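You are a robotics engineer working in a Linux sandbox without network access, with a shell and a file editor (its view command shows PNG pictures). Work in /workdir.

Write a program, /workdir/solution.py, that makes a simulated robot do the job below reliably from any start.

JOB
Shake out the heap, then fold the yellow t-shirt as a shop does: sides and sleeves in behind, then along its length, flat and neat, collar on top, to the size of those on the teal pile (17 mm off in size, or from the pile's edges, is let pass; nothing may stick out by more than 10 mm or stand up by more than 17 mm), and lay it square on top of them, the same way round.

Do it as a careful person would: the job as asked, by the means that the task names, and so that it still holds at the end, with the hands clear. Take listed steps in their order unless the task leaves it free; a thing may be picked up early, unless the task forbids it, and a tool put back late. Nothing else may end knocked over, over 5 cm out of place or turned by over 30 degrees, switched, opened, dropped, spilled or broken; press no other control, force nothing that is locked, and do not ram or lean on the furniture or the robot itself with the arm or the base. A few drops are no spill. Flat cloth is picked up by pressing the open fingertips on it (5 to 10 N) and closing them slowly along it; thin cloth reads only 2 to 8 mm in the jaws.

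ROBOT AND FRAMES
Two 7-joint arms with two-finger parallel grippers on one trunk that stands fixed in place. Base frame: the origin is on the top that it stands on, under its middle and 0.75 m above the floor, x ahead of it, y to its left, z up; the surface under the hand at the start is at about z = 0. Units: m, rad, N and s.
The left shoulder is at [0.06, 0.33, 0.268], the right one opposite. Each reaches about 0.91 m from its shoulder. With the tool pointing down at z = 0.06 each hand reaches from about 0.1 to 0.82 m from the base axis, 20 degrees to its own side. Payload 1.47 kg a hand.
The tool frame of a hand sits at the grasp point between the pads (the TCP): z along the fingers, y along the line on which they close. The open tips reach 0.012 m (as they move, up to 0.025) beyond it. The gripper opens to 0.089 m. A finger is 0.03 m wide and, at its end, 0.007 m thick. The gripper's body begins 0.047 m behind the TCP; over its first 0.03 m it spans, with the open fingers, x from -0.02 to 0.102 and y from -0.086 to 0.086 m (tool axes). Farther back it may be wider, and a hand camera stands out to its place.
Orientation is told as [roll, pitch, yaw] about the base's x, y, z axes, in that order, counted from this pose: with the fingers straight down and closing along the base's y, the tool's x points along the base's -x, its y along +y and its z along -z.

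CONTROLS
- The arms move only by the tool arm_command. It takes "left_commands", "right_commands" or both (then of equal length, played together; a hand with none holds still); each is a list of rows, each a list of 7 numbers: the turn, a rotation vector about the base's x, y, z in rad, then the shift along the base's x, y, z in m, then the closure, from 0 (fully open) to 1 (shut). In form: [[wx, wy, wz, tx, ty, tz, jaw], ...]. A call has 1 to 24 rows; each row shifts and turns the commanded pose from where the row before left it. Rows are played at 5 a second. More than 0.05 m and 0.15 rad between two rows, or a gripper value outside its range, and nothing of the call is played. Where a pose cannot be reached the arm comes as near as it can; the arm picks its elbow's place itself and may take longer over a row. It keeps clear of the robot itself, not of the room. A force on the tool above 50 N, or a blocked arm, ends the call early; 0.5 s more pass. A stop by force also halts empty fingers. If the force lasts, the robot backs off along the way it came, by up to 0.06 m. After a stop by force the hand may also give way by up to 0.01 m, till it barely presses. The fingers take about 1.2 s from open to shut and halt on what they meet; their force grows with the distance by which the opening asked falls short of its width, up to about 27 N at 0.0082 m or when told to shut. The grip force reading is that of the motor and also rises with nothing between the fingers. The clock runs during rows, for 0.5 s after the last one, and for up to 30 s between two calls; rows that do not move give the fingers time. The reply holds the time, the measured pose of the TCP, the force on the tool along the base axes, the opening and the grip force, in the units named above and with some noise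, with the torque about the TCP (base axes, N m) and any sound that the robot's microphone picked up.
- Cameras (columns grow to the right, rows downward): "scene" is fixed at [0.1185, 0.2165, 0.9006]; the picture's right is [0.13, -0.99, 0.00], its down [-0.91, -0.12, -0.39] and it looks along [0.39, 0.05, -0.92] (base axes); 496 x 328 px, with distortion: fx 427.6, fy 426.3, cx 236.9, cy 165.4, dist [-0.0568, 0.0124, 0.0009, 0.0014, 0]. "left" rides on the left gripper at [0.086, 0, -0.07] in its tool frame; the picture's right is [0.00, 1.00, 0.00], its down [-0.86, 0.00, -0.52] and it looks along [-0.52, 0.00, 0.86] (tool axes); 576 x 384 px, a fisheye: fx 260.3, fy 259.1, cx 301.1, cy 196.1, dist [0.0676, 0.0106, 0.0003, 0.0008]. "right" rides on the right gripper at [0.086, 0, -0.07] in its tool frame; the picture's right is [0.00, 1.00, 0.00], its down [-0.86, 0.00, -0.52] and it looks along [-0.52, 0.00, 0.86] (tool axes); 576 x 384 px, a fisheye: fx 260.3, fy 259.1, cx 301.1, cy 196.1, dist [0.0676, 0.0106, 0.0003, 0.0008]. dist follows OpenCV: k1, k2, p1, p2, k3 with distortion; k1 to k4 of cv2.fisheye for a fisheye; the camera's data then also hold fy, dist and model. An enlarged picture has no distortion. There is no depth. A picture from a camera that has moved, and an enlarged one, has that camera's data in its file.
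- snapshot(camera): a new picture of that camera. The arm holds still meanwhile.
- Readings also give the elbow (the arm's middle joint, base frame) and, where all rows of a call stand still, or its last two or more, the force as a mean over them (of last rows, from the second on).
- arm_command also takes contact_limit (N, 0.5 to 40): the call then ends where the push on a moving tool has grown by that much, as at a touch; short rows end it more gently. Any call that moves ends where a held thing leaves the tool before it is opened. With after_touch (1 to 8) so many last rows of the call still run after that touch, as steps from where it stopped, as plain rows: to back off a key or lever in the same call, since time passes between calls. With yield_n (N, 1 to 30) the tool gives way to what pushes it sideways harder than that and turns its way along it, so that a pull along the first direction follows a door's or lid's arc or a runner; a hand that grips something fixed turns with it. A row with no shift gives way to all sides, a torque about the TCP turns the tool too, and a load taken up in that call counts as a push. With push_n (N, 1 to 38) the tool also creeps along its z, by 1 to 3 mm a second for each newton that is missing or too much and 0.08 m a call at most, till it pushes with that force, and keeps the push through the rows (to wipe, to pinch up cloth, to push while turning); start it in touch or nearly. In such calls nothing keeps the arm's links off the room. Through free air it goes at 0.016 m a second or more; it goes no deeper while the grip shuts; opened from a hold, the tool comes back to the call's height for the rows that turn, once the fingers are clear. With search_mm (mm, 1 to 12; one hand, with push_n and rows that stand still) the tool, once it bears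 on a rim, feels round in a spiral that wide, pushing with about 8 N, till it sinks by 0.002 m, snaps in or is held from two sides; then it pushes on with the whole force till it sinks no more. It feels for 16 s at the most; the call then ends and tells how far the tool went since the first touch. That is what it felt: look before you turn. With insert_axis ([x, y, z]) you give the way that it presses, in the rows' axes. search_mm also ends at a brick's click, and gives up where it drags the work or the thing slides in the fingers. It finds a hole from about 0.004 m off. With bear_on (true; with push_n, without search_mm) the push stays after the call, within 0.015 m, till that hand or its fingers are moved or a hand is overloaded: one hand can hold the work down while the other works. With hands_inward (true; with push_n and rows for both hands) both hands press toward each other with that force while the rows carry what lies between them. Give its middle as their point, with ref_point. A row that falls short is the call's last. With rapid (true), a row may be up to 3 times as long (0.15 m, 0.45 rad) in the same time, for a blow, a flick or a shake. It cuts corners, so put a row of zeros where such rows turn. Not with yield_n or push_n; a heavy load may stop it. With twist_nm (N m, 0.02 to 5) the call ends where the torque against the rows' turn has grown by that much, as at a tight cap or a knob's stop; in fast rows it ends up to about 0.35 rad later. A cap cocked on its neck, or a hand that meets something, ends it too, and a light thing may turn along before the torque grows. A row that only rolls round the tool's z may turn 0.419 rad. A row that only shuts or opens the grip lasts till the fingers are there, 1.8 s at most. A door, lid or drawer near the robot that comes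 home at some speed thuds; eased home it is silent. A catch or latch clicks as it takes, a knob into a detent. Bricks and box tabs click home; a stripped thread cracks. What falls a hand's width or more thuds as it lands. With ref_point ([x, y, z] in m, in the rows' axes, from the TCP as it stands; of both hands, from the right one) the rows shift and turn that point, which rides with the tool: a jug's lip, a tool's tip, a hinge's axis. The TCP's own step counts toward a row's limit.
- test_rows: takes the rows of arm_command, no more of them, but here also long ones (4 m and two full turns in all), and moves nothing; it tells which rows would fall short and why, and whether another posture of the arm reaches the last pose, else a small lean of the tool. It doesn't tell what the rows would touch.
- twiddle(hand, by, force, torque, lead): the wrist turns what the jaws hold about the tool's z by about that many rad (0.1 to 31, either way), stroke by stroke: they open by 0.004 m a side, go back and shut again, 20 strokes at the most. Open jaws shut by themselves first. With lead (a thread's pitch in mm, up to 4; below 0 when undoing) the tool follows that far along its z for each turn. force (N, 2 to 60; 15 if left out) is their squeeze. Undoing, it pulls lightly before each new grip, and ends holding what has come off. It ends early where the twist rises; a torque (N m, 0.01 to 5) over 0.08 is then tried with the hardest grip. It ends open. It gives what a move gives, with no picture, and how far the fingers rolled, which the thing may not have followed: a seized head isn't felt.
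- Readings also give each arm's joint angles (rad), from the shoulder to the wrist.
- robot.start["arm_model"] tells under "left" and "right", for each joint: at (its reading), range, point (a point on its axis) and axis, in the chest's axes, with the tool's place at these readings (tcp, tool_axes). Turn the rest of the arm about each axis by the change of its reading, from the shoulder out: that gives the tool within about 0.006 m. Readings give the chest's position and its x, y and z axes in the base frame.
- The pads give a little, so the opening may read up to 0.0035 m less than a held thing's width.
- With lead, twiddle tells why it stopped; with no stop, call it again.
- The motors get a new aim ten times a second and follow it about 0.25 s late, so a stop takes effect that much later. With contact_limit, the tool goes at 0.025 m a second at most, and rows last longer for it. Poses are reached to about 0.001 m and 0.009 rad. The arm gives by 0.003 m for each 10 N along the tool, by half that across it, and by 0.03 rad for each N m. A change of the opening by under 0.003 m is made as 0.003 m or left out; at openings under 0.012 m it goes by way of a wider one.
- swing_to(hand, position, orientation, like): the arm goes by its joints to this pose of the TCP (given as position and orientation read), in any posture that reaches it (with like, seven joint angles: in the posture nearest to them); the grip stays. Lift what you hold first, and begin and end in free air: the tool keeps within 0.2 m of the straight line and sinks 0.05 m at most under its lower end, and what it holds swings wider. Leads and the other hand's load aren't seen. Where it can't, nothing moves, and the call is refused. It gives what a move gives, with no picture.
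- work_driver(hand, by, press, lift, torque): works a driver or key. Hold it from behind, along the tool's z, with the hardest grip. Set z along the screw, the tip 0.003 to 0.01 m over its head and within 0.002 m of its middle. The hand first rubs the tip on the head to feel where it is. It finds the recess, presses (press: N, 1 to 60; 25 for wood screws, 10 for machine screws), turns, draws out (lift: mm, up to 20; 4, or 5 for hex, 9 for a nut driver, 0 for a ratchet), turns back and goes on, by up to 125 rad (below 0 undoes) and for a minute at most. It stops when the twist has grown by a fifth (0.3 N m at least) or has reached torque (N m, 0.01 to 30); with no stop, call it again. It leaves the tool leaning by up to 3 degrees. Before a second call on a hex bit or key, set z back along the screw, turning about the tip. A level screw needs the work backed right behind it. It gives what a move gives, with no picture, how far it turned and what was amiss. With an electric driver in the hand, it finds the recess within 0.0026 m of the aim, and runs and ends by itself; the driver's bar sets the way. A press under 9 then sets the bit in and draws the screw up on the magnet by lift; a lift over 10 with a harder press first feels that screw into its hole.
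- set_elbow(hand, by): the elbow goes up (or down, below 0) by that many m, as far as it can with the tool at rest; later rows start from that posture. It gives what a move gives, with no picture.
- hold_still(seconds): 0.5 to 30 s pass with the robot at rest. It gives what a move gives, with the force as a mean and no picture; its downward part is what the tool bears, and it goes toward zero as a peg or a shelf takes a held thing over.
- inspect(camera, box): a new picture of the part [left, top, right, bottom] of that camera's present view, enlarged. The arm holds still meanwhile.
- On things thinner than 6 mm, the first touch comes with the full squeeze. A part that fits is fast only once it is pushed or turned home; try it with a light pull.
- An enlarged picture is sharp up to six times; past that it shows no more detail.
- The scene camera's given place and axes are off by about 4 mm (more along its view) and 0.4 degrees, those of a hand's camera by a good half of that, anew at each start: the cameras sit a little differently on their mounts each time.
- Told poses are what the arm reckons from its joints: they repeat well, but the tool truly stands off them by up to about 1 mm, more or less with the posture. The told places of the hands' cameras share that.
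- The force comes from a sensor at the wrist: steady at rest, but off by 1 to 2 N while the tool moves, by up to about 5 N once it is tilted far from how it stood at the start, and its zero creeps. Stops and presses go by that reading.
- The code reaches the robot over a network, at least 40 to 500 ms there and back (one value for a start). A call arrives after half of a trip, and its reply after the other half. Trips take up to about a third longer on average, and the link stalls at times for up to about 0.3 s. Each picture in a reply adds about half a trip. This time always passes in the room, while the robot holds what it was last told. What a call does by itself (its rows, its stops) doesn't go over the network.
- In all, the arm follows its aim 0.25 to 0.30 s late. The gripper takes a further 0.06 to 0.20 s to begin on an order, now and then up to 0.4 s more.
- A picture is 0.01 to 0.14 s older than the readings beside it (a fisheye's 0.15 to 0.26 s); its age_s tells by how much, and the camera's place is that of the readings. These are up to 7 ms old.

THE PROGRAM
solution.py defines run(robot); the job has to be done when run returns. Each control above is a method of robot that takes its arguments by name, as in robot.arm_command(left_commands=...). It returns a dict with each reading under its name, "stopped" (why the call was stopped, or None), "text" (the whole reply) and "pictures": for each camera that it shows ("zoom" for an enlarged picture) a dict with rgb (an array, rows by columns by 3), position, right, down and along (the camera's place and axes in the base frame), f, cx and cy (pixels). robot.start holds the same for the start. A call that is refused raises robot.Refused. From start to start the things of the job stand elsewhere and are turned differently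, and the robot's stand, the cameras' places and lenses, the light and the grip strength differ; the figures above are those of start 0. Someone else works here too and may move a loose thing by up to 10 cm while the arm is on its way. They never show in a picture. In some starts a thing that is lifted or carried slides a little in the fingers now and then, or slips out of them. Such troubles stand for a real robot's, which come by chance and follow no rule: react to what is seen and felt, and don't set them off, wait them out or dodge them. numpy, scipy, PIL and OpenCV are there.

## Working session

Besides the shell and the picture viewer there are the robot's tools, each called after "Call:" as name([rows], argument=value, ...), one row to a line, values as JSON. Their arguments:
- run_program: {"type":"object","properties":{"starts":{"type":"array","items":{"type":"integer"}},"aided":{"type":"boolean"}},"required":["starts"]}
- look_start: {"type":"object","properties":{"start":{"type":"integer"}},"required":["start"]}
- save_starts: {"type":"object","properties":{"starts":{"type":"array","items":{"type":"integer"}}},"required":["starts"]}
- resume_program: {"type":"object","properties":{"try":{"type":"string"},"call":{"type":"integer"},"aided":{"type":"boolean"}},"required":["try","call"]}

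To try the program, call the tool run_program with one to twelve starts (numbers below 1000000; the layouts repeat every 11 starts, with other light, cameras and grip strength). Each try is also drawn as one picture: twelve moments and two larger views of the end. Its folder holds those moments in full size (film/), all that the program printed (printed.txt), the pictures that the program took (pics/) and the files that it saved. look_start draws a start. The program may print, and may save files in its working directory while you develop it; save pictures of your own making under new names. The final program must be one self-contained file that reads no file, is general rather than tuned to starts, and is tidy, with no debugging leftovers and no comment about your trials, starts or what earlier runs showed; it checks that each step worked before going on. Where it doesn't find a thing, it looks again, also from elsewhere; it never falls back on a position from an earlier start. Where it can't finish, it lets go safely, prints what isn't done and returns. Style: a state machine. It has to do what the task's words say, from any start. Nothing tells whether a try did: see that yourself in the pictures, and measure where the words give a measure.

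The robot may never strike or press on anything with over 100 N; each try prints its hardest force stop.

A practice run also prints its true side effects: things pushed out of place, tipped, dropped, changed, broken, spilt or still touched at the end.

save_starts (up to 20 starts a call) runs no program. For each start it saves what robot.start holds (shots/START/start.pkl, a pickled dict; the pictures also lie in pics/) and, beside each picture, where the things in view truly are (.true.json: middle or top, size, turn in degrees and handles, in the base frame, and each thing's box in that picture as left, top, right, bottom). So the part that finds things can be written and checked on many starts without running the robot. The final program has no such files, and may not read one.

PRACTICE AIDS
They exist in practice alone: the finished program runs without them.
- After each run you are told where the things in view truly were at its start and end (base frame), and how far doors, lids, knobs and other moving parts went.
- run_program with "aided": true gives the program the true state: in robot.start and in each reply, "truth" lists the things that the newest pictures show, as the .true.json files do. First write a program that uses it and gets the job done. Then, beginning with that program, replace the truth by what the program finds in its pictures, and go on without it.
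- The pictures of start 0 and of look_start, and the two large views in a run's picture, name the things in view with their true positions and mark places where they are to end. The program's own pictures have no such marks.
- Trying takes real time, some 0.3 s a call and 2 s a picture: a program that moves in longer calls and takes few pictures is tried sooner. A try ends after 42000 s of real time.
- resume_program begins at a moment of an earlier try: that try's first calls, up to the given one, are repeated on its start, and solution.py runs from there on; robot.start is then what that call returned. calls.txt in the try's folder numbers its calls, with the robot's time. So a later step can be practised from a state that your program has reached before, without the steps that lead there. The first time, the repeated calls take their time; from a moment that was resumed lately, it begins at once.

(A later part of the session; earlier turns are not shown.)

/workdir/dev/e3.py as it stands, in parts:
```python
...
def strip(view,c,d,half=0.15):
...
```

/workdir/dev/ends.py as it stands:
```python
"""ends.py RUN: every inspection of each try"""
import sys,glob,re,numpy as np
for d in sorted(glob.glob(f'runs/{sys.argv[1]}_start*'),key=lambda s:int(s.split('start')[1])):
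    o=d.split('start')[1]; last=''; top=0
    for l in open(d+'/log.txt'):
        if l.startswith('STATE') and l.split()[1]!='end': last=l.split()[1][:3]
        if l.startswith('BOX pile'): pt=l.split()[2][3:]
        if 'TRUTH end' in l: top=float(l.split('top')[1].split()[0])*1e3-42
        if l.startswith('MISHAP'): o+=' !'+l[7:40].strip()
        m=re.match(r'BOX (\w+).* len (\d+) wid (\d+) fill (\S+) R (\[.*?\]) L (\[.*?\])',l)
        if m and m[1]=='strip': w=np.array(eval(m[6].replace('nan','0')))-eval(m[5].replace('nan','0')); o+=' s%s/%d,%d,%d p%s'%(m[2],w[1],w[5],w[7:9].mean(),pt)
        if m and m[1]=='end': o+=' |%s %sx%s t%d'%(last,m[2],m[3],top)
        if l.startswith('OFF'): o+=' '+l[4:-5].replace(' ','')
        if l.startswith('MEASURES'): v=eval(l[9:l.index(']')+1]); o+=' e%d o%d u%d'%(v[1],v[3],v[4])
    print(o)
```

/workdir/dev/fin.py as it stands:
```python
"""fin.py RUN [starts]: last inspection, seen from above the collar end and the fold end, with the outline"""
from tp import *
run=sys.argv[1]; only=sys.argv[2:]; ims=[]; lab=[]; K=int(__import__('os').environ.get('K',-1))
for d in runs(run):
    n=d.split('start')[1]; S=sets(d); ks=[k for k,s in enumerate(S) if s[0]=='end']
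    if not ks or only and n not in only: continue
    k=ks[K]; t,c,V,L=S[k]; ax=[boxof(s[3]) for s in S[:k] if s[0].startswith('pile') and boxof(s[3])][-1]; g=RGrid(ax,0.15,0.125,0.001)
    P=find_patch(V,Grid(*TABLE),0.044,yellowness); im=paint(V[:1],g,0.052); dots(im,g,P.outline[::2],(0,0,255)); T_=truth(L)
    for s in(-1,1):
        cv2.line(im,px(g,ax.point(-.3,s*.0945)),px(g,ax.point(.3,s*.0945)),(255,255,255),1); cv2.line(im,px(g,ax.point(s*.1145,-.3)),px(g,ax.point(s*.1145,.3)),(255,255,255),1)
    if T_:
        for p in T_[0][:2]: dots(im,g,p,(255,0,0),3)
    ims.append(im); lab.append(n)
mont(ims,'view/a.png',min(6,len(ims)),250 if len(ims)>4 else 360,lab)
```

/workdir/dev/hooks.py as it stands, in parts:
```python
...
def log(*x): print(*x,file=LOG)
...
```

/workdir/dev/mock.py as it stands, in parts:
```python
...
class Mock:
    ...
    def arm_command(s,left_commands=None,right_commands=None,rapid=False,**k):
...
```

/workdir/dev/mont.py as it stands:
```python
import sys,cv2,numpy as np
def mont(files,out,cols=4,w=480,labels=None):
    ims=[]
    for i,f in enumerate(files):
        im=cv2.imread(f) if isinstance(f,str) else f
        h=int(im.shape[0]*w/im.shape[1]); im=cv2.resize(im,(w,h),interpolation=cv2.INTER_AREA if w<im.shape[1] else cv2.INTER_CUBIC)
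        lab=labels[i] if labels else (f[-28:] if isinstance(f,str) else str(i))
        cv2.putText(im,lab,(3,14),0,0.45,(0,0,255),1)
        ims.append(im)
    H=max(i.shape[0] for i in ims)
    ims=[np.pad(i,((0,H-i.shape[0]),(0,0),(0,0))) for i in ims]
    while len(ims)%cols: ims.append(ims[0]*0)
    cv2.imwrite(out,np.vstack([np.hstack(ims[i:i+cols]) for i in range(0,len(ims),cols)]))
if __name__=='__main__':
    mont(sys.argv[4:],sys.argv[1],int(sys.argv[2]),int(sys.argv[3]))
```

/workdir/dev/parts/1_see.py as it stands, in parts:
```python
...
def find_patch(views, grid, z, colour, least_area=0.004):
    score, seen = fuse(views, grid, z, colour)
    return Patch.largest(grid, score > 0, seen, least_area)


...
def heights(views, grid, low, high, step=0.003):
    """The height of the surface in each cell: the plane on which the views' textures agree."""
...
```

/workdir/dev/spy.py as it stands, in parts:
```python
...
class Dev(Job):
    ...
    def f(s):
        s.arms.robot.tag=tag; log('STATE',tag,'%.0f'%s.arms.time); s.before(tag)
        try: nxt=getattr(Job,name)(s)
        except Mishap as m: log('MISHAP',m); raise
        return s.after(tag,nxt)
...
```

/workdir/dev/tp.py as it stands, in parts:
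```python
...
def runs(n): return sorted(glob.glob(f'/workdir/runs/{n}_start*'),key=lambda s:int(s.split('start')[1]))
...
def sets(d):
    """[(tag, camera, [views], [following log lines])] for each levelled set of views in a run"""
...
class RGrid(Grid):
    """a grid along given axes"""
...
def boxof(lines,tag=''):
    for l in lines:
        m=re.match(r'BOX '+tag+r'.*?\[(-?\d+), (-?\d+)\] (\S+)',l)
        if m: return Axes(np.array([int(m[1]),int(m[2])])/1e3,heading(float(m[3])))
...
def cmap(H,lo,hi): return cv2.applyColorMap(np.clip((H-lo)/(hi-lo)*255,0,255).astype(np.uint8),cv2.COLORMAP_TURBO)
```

```bash
cd /workdir; ls runs | tail -15 | tr '\n' ' '; echo; python3 dev/ends.py 027; grep -h variant runs/027_*/log.txt | cut -c1-10 | tr '\n' ' '; cd dev; python3 fin.py 027
```

```text
024_start109 024_start110 024_start111 027_start112 027_start113 027_start114 027_start115 027_start116 027_start117 027_start118 027_start119 027_start120 027_start121 027_start122 027_start123 
112 s440/167,171,172 p412 |len 228x210 t36 [0,4]2.7 e18 o10 u9 |nud 230x192 t39 [2,-2]-3.0 e3 o4 u10 |pat 236x201 t30 [1,1]0.8 e8 o6 u8 |nud 237x189 t36 [1,-4]-3.6 e6 o4 u12 |pat 236x195 t30 [2,-1]-0.8 e5 o4 u8
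113 s433/171,168,170 p415 |len 231x237 t39 [6,-8]-1.8 e31 o12 u13 |nud 233x209 t54 [7,-2]0.7 e17 o14 u24 |pat 248x217 t36 [4,-6]-4.7 e22 o5 u10 |nud 243x200 t47 [5,-2]-2.4 e11 o8 u20 |pat 246x217 t32 [6,-2]-2.0 e16 o11 u10 |nud 245x202 t42 [5,-3]-2.9 e11 o10 u18 |pat 247x210 t31 [7,-3]-2.9 e15 o6 u10 |nud 245x195 t43 [7,5]3.1 e13 o13 u20
114 s429/166,172,170 p410 |len 233x195 t40 [7,1]0.7 e8 o6 u11 |pat 242x196 t30 [3,1]-0.0 e9 o6 u6
115 s441/174,179,176 p409 |len 225x192 t52 [0,-1]1.0 e3 o2 u27 |pat 230x198 t36 [-2,-3]-0.9 e9 o4 u13 |pat 232x198 t35 [-1,-3]-1.0 e9 o4 u12 |pat 231x200 t35 [-1,-3]-0.6 e9 o4 u12 |nud 232x187 t42 [0,2]2.7 e3 o2 u20 |pat 232x198 t33 [0,-2]0.3 e7 o3 u11 |pat 235x199 t33 [-1,-2]-0.1 e8 o4 u11 |pat 235x200 t32 [-1,-3]-0.3 e9 o4 u10 |nud 235x186 t41 [0,4]3.3 e4 o3 u20
116 s441/164,174,174 p418 |len 239x201 t41 [-2,2]6.9 e9 o8 u15 |nud 238x188 t42 [-2,2]3.5 e5 o5 u16 |pat 244x197 t32 [-4,1]4.2 e9 o9 u9
117 s440/159,169,169 p410 |len 230x202 t38 [-4,3]3.2 e13 o7 u10 |nud 235x187 t37 [-2,-2]-1.6 e4 o4 u8 |pat 240x201 t31 [-3,2]2.1 e9 o7 u7 |nud 240x183 t37 [-3,0]0.8 e8 o7 u11 |pat 241x196 t29 [-3,2]2.0 e8 o4 u6
118 s440/166,170,170 p408 |len 236x216 t36 [5,1]2.4 e18 o8 u9 |nud 236x195 t39 [5,3]3.9 e10 o5 u10 |pat 243x205 t30 [5,1]1.2 e13 o5 u6 |nud 245x199 t38 [5,3]2.4 e12 o7 u14 |pat 244x203 t32 [4,2]1.8 e13 o5 u8 |nud 244x202 t32 [5,1]1.9 e14 o7 u9 |nud 245x203 t35 [5,0]1.3 e14 o10 u11 |pat 246x204 t30 [6,1]1.4 e14 o5 u7 |nud 247x193 t38 [6,6]4.3 e13 o8 u14
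119 s435/174,173,170 p414 |len 228x217 t39 [3,-1]-1.6 e15 o10 u8 |nud 229x190 t38 [4,1]-0.3 e5 o4 u8 |pat 237x205 t32 [4,2]0.9 e11 o5 u6 |nud 236x184 t35 [3,2]-1.4 e7 o3 u10
120 s431/172,174,169 p433 |len 233x214 t42 [1,-1]0.9 e16 o17 u9 |nud 235x192 t42 [1,1]1.0 e4 o6 u8 |pat 243x201 t33 [-1,1]1.5 e7 o11 u8 |nud 243x193 t36 [-1,1]1.8 e7 o8 u9
121 s437/176,178,178 p439 |len 240x224 t42 [9,-2]2.9 e19 o10 u16 |nud 241x201 t44 [10,-3]0.9 e16 o4 u18 |pat 247x211 t32 [7,-2]2.1 e17 o5 u10 |nud 250x197 t40 [8,-6]-2.0 e18 o3 u17 |pat 251x206 t32 [9,-4]-0.3 e19 o3 u10 |nud 250x198 t43 [8,0]3.2 e17 o3 u20 |pat 248x201 t33 [8,-2]1.5 e18 o3 u10 |nud 251x199 t38 [9,-1]-0.4 e19 o3 u16 |pat 251x200 t33 [8,-2]0.3 e19 o3 u11
122 s438/169,170,169 p409 |len 232x195 t38 [-11,5]4.3 e12 o10 u11 |nud 232x186 t38 [-8,2]1.7 e9 o8 u11 |pat 238x189 t33 [-10,2]1.5 e13 o8 u8
123 s439/175,169,166 p401 |len 229x198 t37 [1,-3]1.0 e8 o8 u8 |pat 240x200 t29 [0,-4]0.2 e11 o8 u5 |nud 241x184 t35 [0,1]3.2 e7 o4 u8 |pat 239x196 t29 [0,-2]2.1 e7 o6 u5
variant 1  variant 0  variant 1  variant 1  variant 1  variant 0  variant 0  variant 0  variant 1  variant 1  variant 0  variant 1  
```

View /workdir/view/a.png

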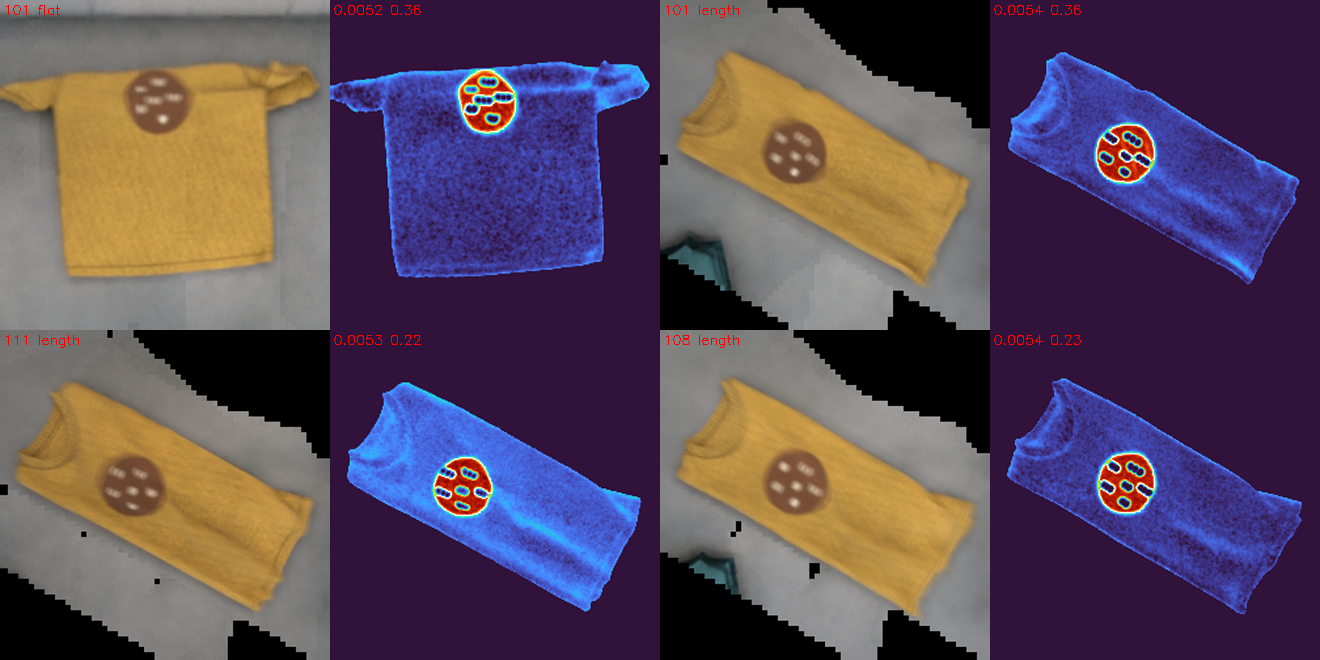

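```bash
cd /workdir; python3 dev/fin.py 027; python3 dev/hem.py 027; grep -h -B1 "MISHAP" runs/027_*/log.txt | cut -c1-260 | head; for n in 119 120; do grep -h "^STATE\|^MEAS" runs/027_start$n/log.txt | tr '\n' ';' | cut -c1-700; echo; done
```

```text
027 112 hemlen [181 208] necklen 207 | hem [61 79] [ 48 -49] neck 101 fold -113 tip 113 W 210 sp 0.55  g [7.3, 6.6, 6.6, 6.3]
027 113 hemlen [205 197] necklen 211 | hem [71 34] [ 39 -67] neck 111 fold -109 tip 121 W 235 sp 0.55  g [7.9, 8.4, 7.6, 3.2]
027 114 hemlen [163 205] necklen 210 | hem [50 49] [ 37 -43] neck 104 fold -109 tip 121 W 195 sp 0.55  g [6.7, 6.7, 6.5, 6.5]
027 115 hemlen [208 197] necklen 204 | hem [83 68] [ 20 -57] neck 95 fold -113 tip 111 W 192 sp 0.55  g [7.6, 6.8, 6.8, 4.8]
027 116 hemlen [209 204] necklen 206 | hem [86 42] [ 49 -77] neck 95 fold -120 tip 110 W 205 sp 0.55  g [7.7, 6.7, 6.4, 6.4]
027 117 hemlen [204 202] necklen 209 | hem [77 65] [ 32 -65] neck 98 fold -120 tip 115 W 204 sp 0.55  g [7.2, 7.2, 6.8, 6.8]
027 118 hemlen [196 202] necklen 209 | hem [56 59] [ 29 -58] neck 111 fold -114 tip 123 W 216 sp 0.55  g [6.8, 6.1, 6.5, 4.7]
027 119 hemlen [202 204] necklen 207 | hem [86 76] [ 44 -56] neck 103 fold -111 tip 119 W 216 sp 0.55  g [7.2, 7.2, 6.8, 6.4]
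027 120 hemlen [185 198] necklen 207 | hem [65 54] [ 33 -90] neck 97 fold -116 tip 117 W 215 sp 0.55  g [6.4, 6.1, 6.1, 6.1]
027 121 hemlen [178 194] necklen 213 | hem [55 63] [ 44 -87] neck 117 fold -111 tip 130 W 226 sp 0.55  g [7.2, 6.4, 6.4, 4.8]
027 122 hemlen [201 200] necklen 209 | hem [71 54] [ 35 -51] neck 94 fold -124 tip 108 W 199 sp 0.55  g [7.9, 7.6, 6.9, 6.9]
027 123 hemlen [204 196] necklen 206 | hem [81 57] [ 39 -65] neck 100 fold -113 tip 115 W 198 sp 0.55  g [7.2, 7.2, 6.8, 6.8]
STATE pile0 0;STATE shake 36;STATE flat 89;STATE sides 134;STATE length 175;STATE end 238;MEASURES [27, 15, 0, 10, 8] peak 34;STATE nudge 260;STATE end 288;MEASURES [1, 5, 0, 4, 8] peak 35;STATE pat 309;STATE end 338;MEASURES [16, 11, 0, 5, 6] peak 26;STATE nudge 359;STATE end 388;MEASURES [8, 7, 0, 3, 10] peak 33;

STATE pile0 0;STATE shake 55;STATE flat 112;STATE sides 154;STATE length 196;STATE end 263;MEASURES [25, 16, 0, 17, 9] peak 35;STATE nudge 290;STATE end 319;MEASURES [6, 4, 0, 6, 8] peak 37;STATE pat 346;STATE end 373;MEASURES [14, 7, 0, 11, 8] peak 30;STATE nudge 394;STATE end 422;MEASURES [14, 7, 0, 8, 9] peak 32;
```

View /workdir/view/a.png

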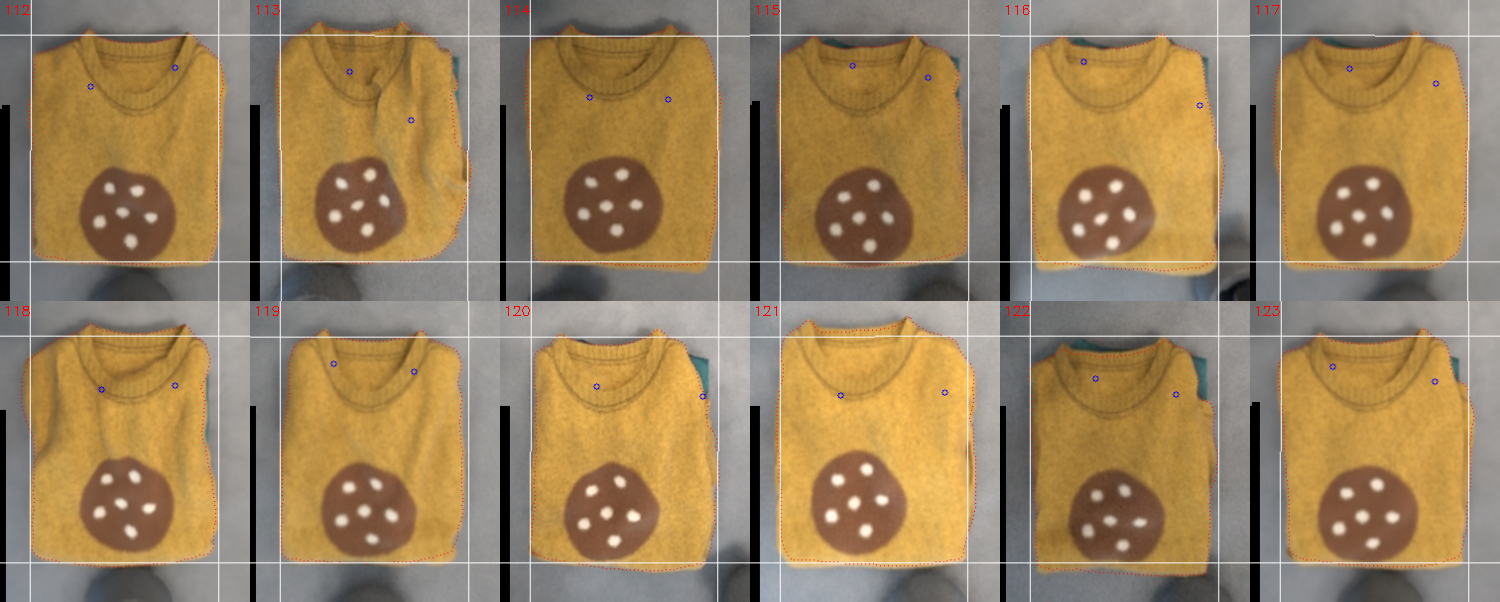

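```bash
cd /workdir; cat > dev/gaps.py <<'E'
import sys,glob,re
for d in sorted(glob.glob(f'runs/{sys.argv[1]}_start*'),key=lambda s:int(s.split('start')[1])):
    o=[]
    for l in open(d+'/log.txt'):
        m=re.match(r'\[.*#(\d+)\] (\w+) arm_command.*? f(\[.*?\]) g(\S+) r .*? f(\[.*?\]) g(\S+)',l)
        if m and m[2]==sys.argv[2] and float(m[4])<0.012: o.append('%.1f/%.1f(%.0f)'%(float(m[4])*1e3,float(m[6])*1e3,eval(m[5])[1]))
    print(d[-3:],*o)
E
python3 dev/gaps.py 027 length; python3 dev/gaps.py 024 length; python3 dev/sv.py 027 length
```

```text
112 7.3/6.6(0) 7.3/6.3(2) 7.3/6.3(2) 6.6/6.3(-0) 6.6/6.3(0) 6.6/6.3(0)
113 7.9/8.4(1) 7.6/4.0(3) 7.6/3.2(2) 7.6/3.2(2) 7.6/3.2(1) 7.6/3.2(1)
114 6.7/6.7(-0) 6.5/6.5(4) 6.5/6.5(4) 6.5/6.5(1) 6.5/6.5(1) 6.5/6.5(1)
115 7.6/6.8(0) 7.2/4.8(1) 7.2/4.8(1) 7.2/4.8(0) 6.8/4.8(0) 6.8/4.8(-0)
116 7.7/6.7(-0) 6.7/6.4(3) 6.7/6.4(3) 6.7/6.4(1) 6.4/6.4(1) 6.4/6.4(1)
117 7.2/7.2(0) 6.8/6.8(2) 6.8/6.8(1) 6.8/6.8(0) 6.8/6.8(0) 6.8/6.8(-0)
118 6.8/6.1(0) 6.5/4.7(0) 6.5/4.7(-0) 6.5/4.7(-1) 6.5/4.7(-0) 6.5/4.7(-0)
119 7.2/7.2(1) 6.8/6.4(2) 6.8/6.4(2) 6.8/6.4(1) 6.8/6.4(0) 6.8/6.4(0)
120 6.4/6.1(1) 6.1/6.1(4) 6.1/6.1(3) 6.1/6.1(1) 6.1/6.1(1) 6.1/6.1(1)
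121 7.2/6.4(0) 6.8/4.8(1) 6.8/4.8(1) 6.8/4.8(0) 6.4/4.8(0) 6.4/4.8(0)
122 7.9/7.6(0) 7.3/6.9(2) 7.3/6.9(2) 6.9/6.9(1) 6.9/6.9(1) 6.9/6.9(0)
123 7.2/7.2(-0) 6.8/6.8(2) 6.8/6.8(1) 6.8/6.8(0) 6.8/6.8(-0) 6.8/6.8(0)
100 6.6/6.6(0) 6.6/6.3(2) 6.6/6.3(2) 6.3/6.3(-0)
101 7.3/7.3(-1) 6.7/6.7(2) 6.7/6.7(2) 6.7/6.7(1)
102 6.8/7.6(-1) 6.4/7.2(2) 6.4/7.2(1) 6.4/7.2(0)
103 6.7/6.4(-0) 6.7/5.9(3) 6.7/5.9(2) 6.7/5.9(0)
104 7.2/7.6(1) 6.8/7.2(3) 6.8/7.2(3) 6.8/7.2(0)
105 7.2/7.2(0) 6.4/6.8(5) 6.4/6.8(4) 6.4/6.4(0)
106 7.9/7.2(-0) 7.6/6.8(3) 7.6/6.8(3) 7.2/6.8(1)
107 6.5/7.6(0) 5.9/7.2(2) 5.9/7.2(1) 5.6/7.2(1)
108 6.8/6.8(-0) 6.4/6.4(3) 6.4/6.4(3) 6.4/6.4(1)
109 7.3/7.5(-1) 6.8/6.8(2) 6.8/6.8(2) 6.8/6.5(-1)
110 7.2/6.7(1) 7.2/6.4(4) 7.2/6.4(4) 6.7/6.4(1)
111 7.9/7.2(1) 7.6/6.8(2) 7.6/6.8(2) 7.6/6.8(0)
```

View /workdir/view/a.png

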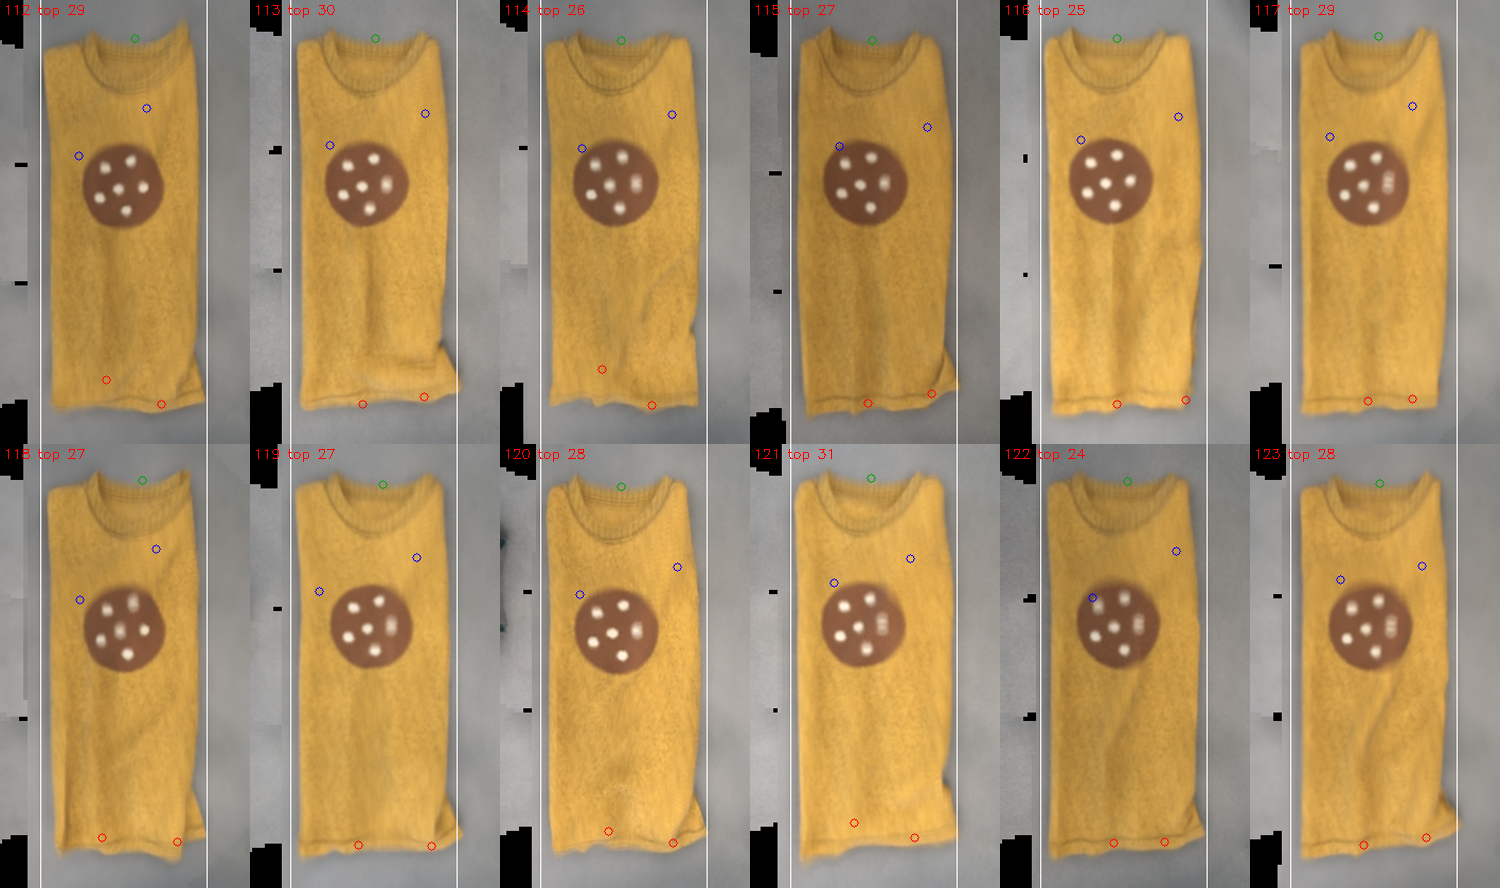

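```bash
cd /workdir; for r in 023 022; do python3 dev/gaps.py $r length | cut -c1-45 > /tmp/g.txt; for n in $(seq 100 111); do grep -h "^variant" runs/${r}_start$n/log.txt | python3 -c "
import sys,re;l=sys.stdin.read();d=eval(l[l.index('{'):]);print({k:d[k] for k in d if k in('open','splay4','gap4')})"; done | paste /tmp/g.txt -; done; for s in shake flat sides; do python3 dev/gaps.py 027 $s | grep "^11[3458]\|^121" | cut -c1-110; done; grep -h "hold.half\|PRESS_Z + 0.003" dev/bak02[23]/*.py | head -20
```

```text
100 6.6/8.0(0) 6.6/7.7(2) 6.3/7.7(2)	{'open': 0.02, 'gap4': 0.064, 'splay4': 0.6}
101 7.6/6.4(-0) 6.7/5.9(0) 6.4/5.9(-2)	{'open': 0.02, 'gap4': 0.064, 'splay4': 0.6}
102 7.6/7.6(-0) 7.2/6.0(1) 7.2/6.0(-0)	{'open': 0.02, 'gap4': 0.064, 'splay4': 0.3}
103 6.4/5.9(-1) 6.4/4.8(1) 6.4/4.8(1)	{'open': 0.02, 'gap4': 0.064, 'splay4': 0.3}
104 6.0/7.6(0) 6.0/7.2(3) 5.6/7.2(2)	{'open': 0.02, 'gap4': 0.064, 'splay4': 0.6}
105 7.6/6.8(0) 7.2/6.4(3) 7.2/6.4(3)	{'open': 0.02, 'gap4': 0.064, 'splay4': 0.6}
106 6.5/7.2(0) 6.5/6.8(0) 5.9/6.8(0)	{'open': 0.012, 'gap4': 0.064, 'splay4': 0.3}
107 7.2/7.6(-0) 6.8/6.8(2) 6.8/6.8(0)	{'open': 0.012, 'gap4': 0.064, 'splay4': 0.45}
108 6.4/6.8(0) 6.4/6.4(0) 6.4/6.4(0)	{'open': 0.02, 'gap4': 0.064, 'splay4': 0.3}
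109 6.5/7.3(-0) 6.0/6.8(1) 6.0/6.8(2) 6.0/6.8	{'open': 0.012, 'gap4': 0.064, 'splay4': 0.3}
110 7.2/7.2(0) 6.7/6.7(4) 6.7/6.7(3)	{'open': 0.02, 'gap4': 0.064, 'splay4': 0.3}
111 7.2/6.1(1) 7.2/5.8(3) 6.8/5.8(2)	{'open': 0.028, 'gap4': 0.064, 'splay4': 0.45}
100 7.7/5.6(-1) 7.3/5.6(0) 7.3/5.6(-0)	{'open': 0.012, 'gap4': 0.064, 'splay4': 0.16}
101 8.1/8.1(0) 7.6/5.3(0) 7.6/5.3(-0)	{'open': 0.012, 'gap4': 0.064, 'splay4': 0.16}
102 6.4/8.8(0) 6.4/6.8(0) 6.4/6.8(-0)	{'open': 0.012, 'gap4': 0.064, 'splay4': 0.16}
103 7.3/8.7(0) 6.7/5.9(1) 6.7/5.9(0)	{'open': 0.018, 'gap4': 0.064, 'splay4': 0.16}
104 7.2/6.8(1) 6.8/6.4(2) 6.8/6.4(1)	{'open': 0.018, 'gap4': 0.064, 'splay4': 0.16}
105 7.6/8.8(0) 7.2/7.2(1) 7.2/6.8(0) 7.2/6.8(	{'open': 0.006, 'gap4': 0.064, 'splay4': 0.16}
106 7.6/6.8(-0) 7.2/6.5(1) 6.8/6.5(0)	{'open': 0.012, 'gap4': 0.064, 'splay4': 0.16}
107 6.5/6.5(-0) 6.5/5.9(-0) 6.5/5.9(0)	{'open': 0.018, 'gap4': 0.064, 'splay4': 0.16}
108 5.6/6.8(0) 5.6/6.4(1) 5.6/6.4(0)	{'open': 0.006, 'gap4': 0.064, 'splay4': 0.16}
109 6.8/7.3(-0) 6.8/6.8(2) 6.5/6.8(1) 6.5/6.8	{'open': 0.012, 'gap4': 0.064, 'splay4': 0.4}
110 6.7/7.2(0) 6.4/6.4(2) 6.1/6.4(1)	{'open': 0.018, 'gap4': 0.064, 'splay4': 0.4}
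111 7.9/6.1(1) 7.6/4.7(1) 7.6/4.7(0)	{'open': 0.012, 'gap4': 0.05, 'splay4': 0.16}
113 4.0/2.4(1) 4.0/2.4(-0) 4.0/2.9(2) 4.0/2.4(1) 4.0/2.4(1) 4.0/2.4(0)
114 3.6/4.3(0) 3.6/3.6(0) 3.6/3.6(2) 3.6/3.6(1) 3.6/3.6(1) 3.6/3.6(1)
115 4.0/4.0(0) 3.6/3.6(-0) 3.6/4.0(2) 3.6/3.6(1) 3.6/3.6(0) 3.6/3.6(1)
118 4.0/4.0(1) 3.6/3.2(0) 3.6/3.6(2) 3.6/3.2(1) 3.6/3.2(1) 3.6/3.2(1)
121 3.6/4.4(0) 3.6/2.3(-0) 3.6/2.3(2) 3.6/2.3(1) 3.6/2.3(1) 3.6/2.3(1)
113 4.0/4.3(0) 3.6/3.6(1) 3.6/3.6(0)
114 4.0/4.0(-0) 4.0/4.0(0) 3.6/3.6(0)
115 4.0/4.0(0) 4.0/4.0(-0) 3.6/3.6(-0)
118 4.0/4.0(0) 2.9/4.0(0) 2.9/4.0(0)
121 4.4/3.6(1) 4.0/3.6(-0) 3.6/3.2(0)
113 4.0/4.0(-0) 4.0/3.6(-0) 4.0/3.6(3) 4.0/3.6(3)
114 4.3/5.3(-0) 4.3/4.0(0) 4.3/4.0(3) 4.3/4.0(3)
115 4.0/4.4(-1) 3.6/4.0(-0) 3.6/4.0(3) 3.6/4.0(4)
118 4.0/5.5(1) 4.0/5.1(1) 4.0/5.1(3) 4.0/4.7(3)
121 5.2/3.2(1) 3.6/3.2(0) 3.6/3.2(4) 3.6/3.2(4)
    hold.half = max(min(hold.half - 0.02, 0.2), 0.09)
    hold.tauten(0.29 - hold.half, 0.008)
        return Axes(goal.point(along), heading(angle(goal.up) - by / hold.half)), 0
    hold.half += 0.005
    hold.half += 0.012
    hold.half += 0.005
        hold = self.take(crosswise(line, width / 2 - 0.016, PRESS_Z + 0.003, gap, SPLAY), splay=T['splay4'])
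    hold.half = max(min(hold.half - 0.02, 0.2), 0.09)
    hold.tauten(0.29 - hold.half, 0.008)
        return Axes(goal.point(along), heading(angle(goal.up) - by / hold.half)), 0
    hold.half += 0.005
    hold.half += 0.012
    hold.half += T['wider4']
        hold = self.take(crosswise(line, width / 2 - 0.016, PRESS_Z + 0.003, gap, SPLAY), splay=T['splay4'])
```

```bash
cd /workdir; cat > dev/prof.py <<'E'
from tp import *
ims=[];lab=[]
for d in runs(sys.argv[1]):
    t,c,V,L=[s for s in sets(d) if s[0]=='length'][0]; ax=boxof(L,'strip'); g=RGrid(ax,0.235,0.11,0.0015)
    sh=find_patch(V,g,0.008,yellowness); H=heights(V,g,-0.005,0.045); im=cmap(H*sh.mask,0,0.03); ims.append(im); lab.append(d[-3:])
    r=g.shape[0]//2+3; row=H[r-10:r+10].mean(0); k=np.flatnonzero(sh.mask[r]); print(d[-3:],np.round(row[k[0]+3:k[-1]:7]*1e3).astype(int))
mont(ims,'view/a.png',12,125,lab)
E
python3 dev/prof.py 027
```

```text
112 [16 15 11 11 14 13  8  6  7  8  9  9  9 10 15 18]
113 [19 43 11  9  9 14 16 12  8  8  8  9  9  9 10 13]
114 [15 18 10  9  9 12 15 15 13 13 13 10  9  9 11 12]
115 [19 36 13 10 10 11 10  8 10 14 14 12 10 12 15 18 18]
116 [20 43 14 11  9 10 12 12  8  7 11 16 16 15 15 16]
117 [18 43 10 10 11 13 14 13 15 19 18 12 10 11 14 16]
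118 [18 15 12 11 15 15 12 12 13 11  9  9  9 12 18 19]
119 [17 26  9  8  9 11 13 11 10 12 12 10  8  9 11 14]
120 [17 39  9  7  7  8 11 13 15 15 12  9  9 11 15 16]
121 [20 43 15 12 13 15 14 13 12 15 15 13 11 12 16 21 20]
122 [20 43 10 10 11 12 13 15 20 21 16 11 11 12 14 16]
123 [18 42 10 10 11 12 14 16 20 23 19 12 11 14 16 16]
```

View /workdir/view/a.png

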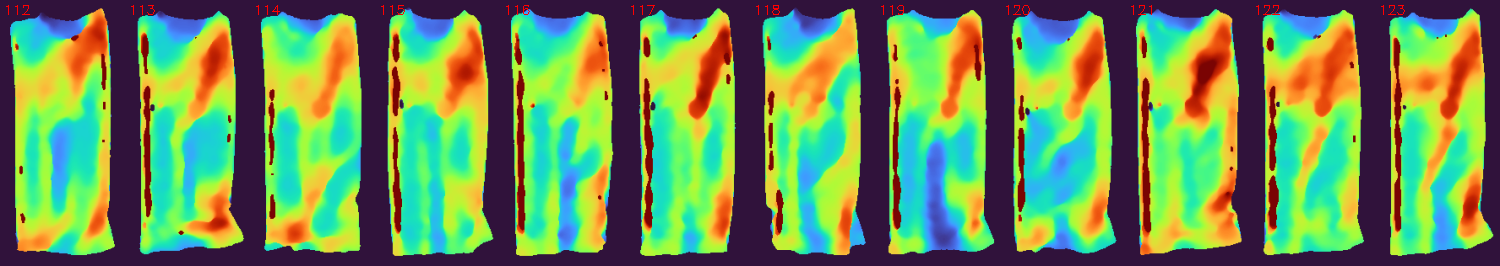

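```bash
cd /workdir; cat > dev/press.py <<'E'
import sys,glob,re
R=[]
for r in sys.argv[1:]:
  for d in sorted(glob.glob(f'runs/{r}_start*'),key=lambda s:int(s.split('start')[1])):
    o=[];w=None
    for l in open(d+'/log.txt'):
        m=re.match(r'\[.*#(\d+)\] (\w+) arm_command \d+ l (\[.*?\]) f(\[.*?\]) g(\S+) r (\[.*?\]) f(\[.*?\]) g(\S+)',l)
        if m and m[2]=='length' and float(m[5])<0.012: o.append((float(m[5])*1e3,float(m[8])*1e3,eval(m[4])[2],eval(m[7])[2],eval(m[3])[2]*1e3,eval(m[6])[2]*1e3,eval(m[7])[1]))
        m=re.match(r'BOX strip.* R (\[.*?\]) L (\[.*?\])',l)
        if m: w=eval(m[2].replace('nan','0'))[5]-eval(m[1].replace('nan','0'))[5]
    if len(o)>2: R.append((o[2][1],d[5:8]+'/'+d[-3:],o[0][1],o[0][3],o[0][5],w,o[0][2],o[0][4],o[2][0]))
for r in sorted(R): print('%.1f %s from %.1f fz %.1f z %.0f w %d | left fz %.1f z %.0f g %.1f'%r)
E
python3 dev/press.py 021 022 023 024 027 | awk 'NR<=16||NR%3==0'
```

```text
3.2 027/113 from 8.4 fz 0.9 z 30 w 168 | left fz 2.7 z 31 g 7.6
4.7 022/111 from 6.1 fz 1.9 z 30 w 187 | left fz 3.9 z 30 g 7.6
4.7 027/118 from 6.1 fz 2.9 z 30 w 170 | left fz 1.7 z 31 g 6.5
4.8 021/102 from 5.2 fz 1.3 z 30 w 168 | left fz 2.5 z 31 g 6.8
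4.8 021/104 from 6.8 fz 1.5 z 30 w 170 | left fz 2.6 z 30 g 6.4
4.8 023/103 from 5.9 fz 1.7 z 29 w 175 | left fz 2.5 z 31 g 6.4
4.8 027/115 from 6.8 fz 2.6 z 30 w 179 | left fz 2.9 z 30 g 7.2
4.8 027/121 from 6.4 fz 2.0 z 30 w 178 | left fz 3.2 z 30 g 6.8
4.9 021/106 from 6.5 fz 1.4 z 30 w 170 | left fz 0.8 z 30 g 5.6
5.3 022/101 from 8.1 fz 1.2 z 30 w 179 | left fz 3.9 z 30 g 7.6
5.6 022/100 from 5.6 fz 2.0 z 30 w 177 | left fz 2.7 z 30 g 7.3
5.8 023/111 from 6.1 fz -0.1 z 30 w 170 | left fz 2.7 z 30 g 6.8
5.9 022/103 from 8.7 fz 2.1 z 30 w 171 | left fz 5.1 z 32 g 6.7
5.9 022/107 from 6.5 fz 2.0 z 29 w 177 | left fz 3.0 z 30 g 6.5
5.9 023/101 from 6.4 fz 0.7 z 30 w 171 | left fz 3.2 z 30 g 6.4
5.9 024/103 from 6.4 fz 2.1 z 30 w 187 | left fz 3.1 z 31 g 6.7
6.1 027/120 from 6.1 fz 2.7 z 30 w 174 | left fz 2.3 z 30 g 6.1
6.4 021/108 from 6.8 fz 2.0 z 30 w 164 | left fz 2.3 z 31 g 5.6
6.4 022/110 from 7.2 fz 0.6 z 30 w 175 | left fz 2.4 z 30 g 6.1
6.4 024/108 from 6.8 fz 3.0 z 30 w 176 | left fz 2.4 z 31 g 6.4
6.4 027/119 from 7.2 fz 1.7 z 31 w 173 | left fz 3.3 z 31 g 6.8
6.7 021/110 from 7.5 fz 0.8 z 29 w 168 | left fz 2.2 z 31 g 6.4
6.8 022/102 from 8.8 fz 1.7 z 30 w 176 | left fz 2.3 z 31 g 6.4
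6.8 023/106 from 7.2 fz 0.9 z 30 w 185 | left fz 3.4 z 30 g 5.9
6.8 024/105 from 7.2 fz 3.1 z 30 w 184 | left fz 3.2 z 31 g 6.4
6.8 024/111 from 7.2 fz 1.7 z 30 w 175 | left fz 2.5 z 30 g 7.6
6.9 027/122 from 7.6 fz 3.2 z 30 w 170 | left fz 2.6 z 31 g 7.3
7.2 024/104 from 7.6 fz 2.3 z 30 w 178 | left fz 2.7 z 31 g 6.8
7.7 023/100 from 8.0 fz 2.0 z 29 w 172 | left fz 1.4 z 30 g 6.3
```

Call:
save_starts(starts=[124,125,126,127,128,129,130,131,132,133,134,135])

```text
shots/124: start.pkl, pics/000_scene.true.json, pics/000_right.true.json, pics/000_left.true.json
shots/125: start.pkl, pics/000_scene.true.json, pics/000_right.true.json, pics/000_left.true.json
shots/126: start.pkl, pics/000_scene.true.json, pics/000_right.true.json, pics/000_left.true.json
shots/127: start.pkl, pics/000_scene.true.json, pics/000_right.true.json, pics/000_left.true.json
shots/128: start.pkl, pics/000_scene.true.json, pics/000_right.true.json, pics/000_left.true.json
shots/129: start.pkl, pics/000_scene.true.json, pics/000_right.true.json, pics/000_left.true.json
shots/130: start.pkl, pics/000_scene.true.json, pics/000_right.true.json, pics/000_left.true.json
shots/131: start.pkl, pics/000_scene.true.json, pics/000_right.true.json, pics/000_left.true.json
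shots/132: start.pkl, pics/000_scene.true.json, pics/000_right.true.json, pics/000_left.true.json
shots/133: start.pkl, pics/000_scene.true.json, pics/000_right.true.json, pics/000_left.true.json
shots/134: start.pkl, pics/000_scene.true.json, pics/000_right.true.json, pics/000_left.true.json
shots/135: start.pkl, pics/000_scene.true.json, pics/000_right.true.json, pics/000_left.true.json
```

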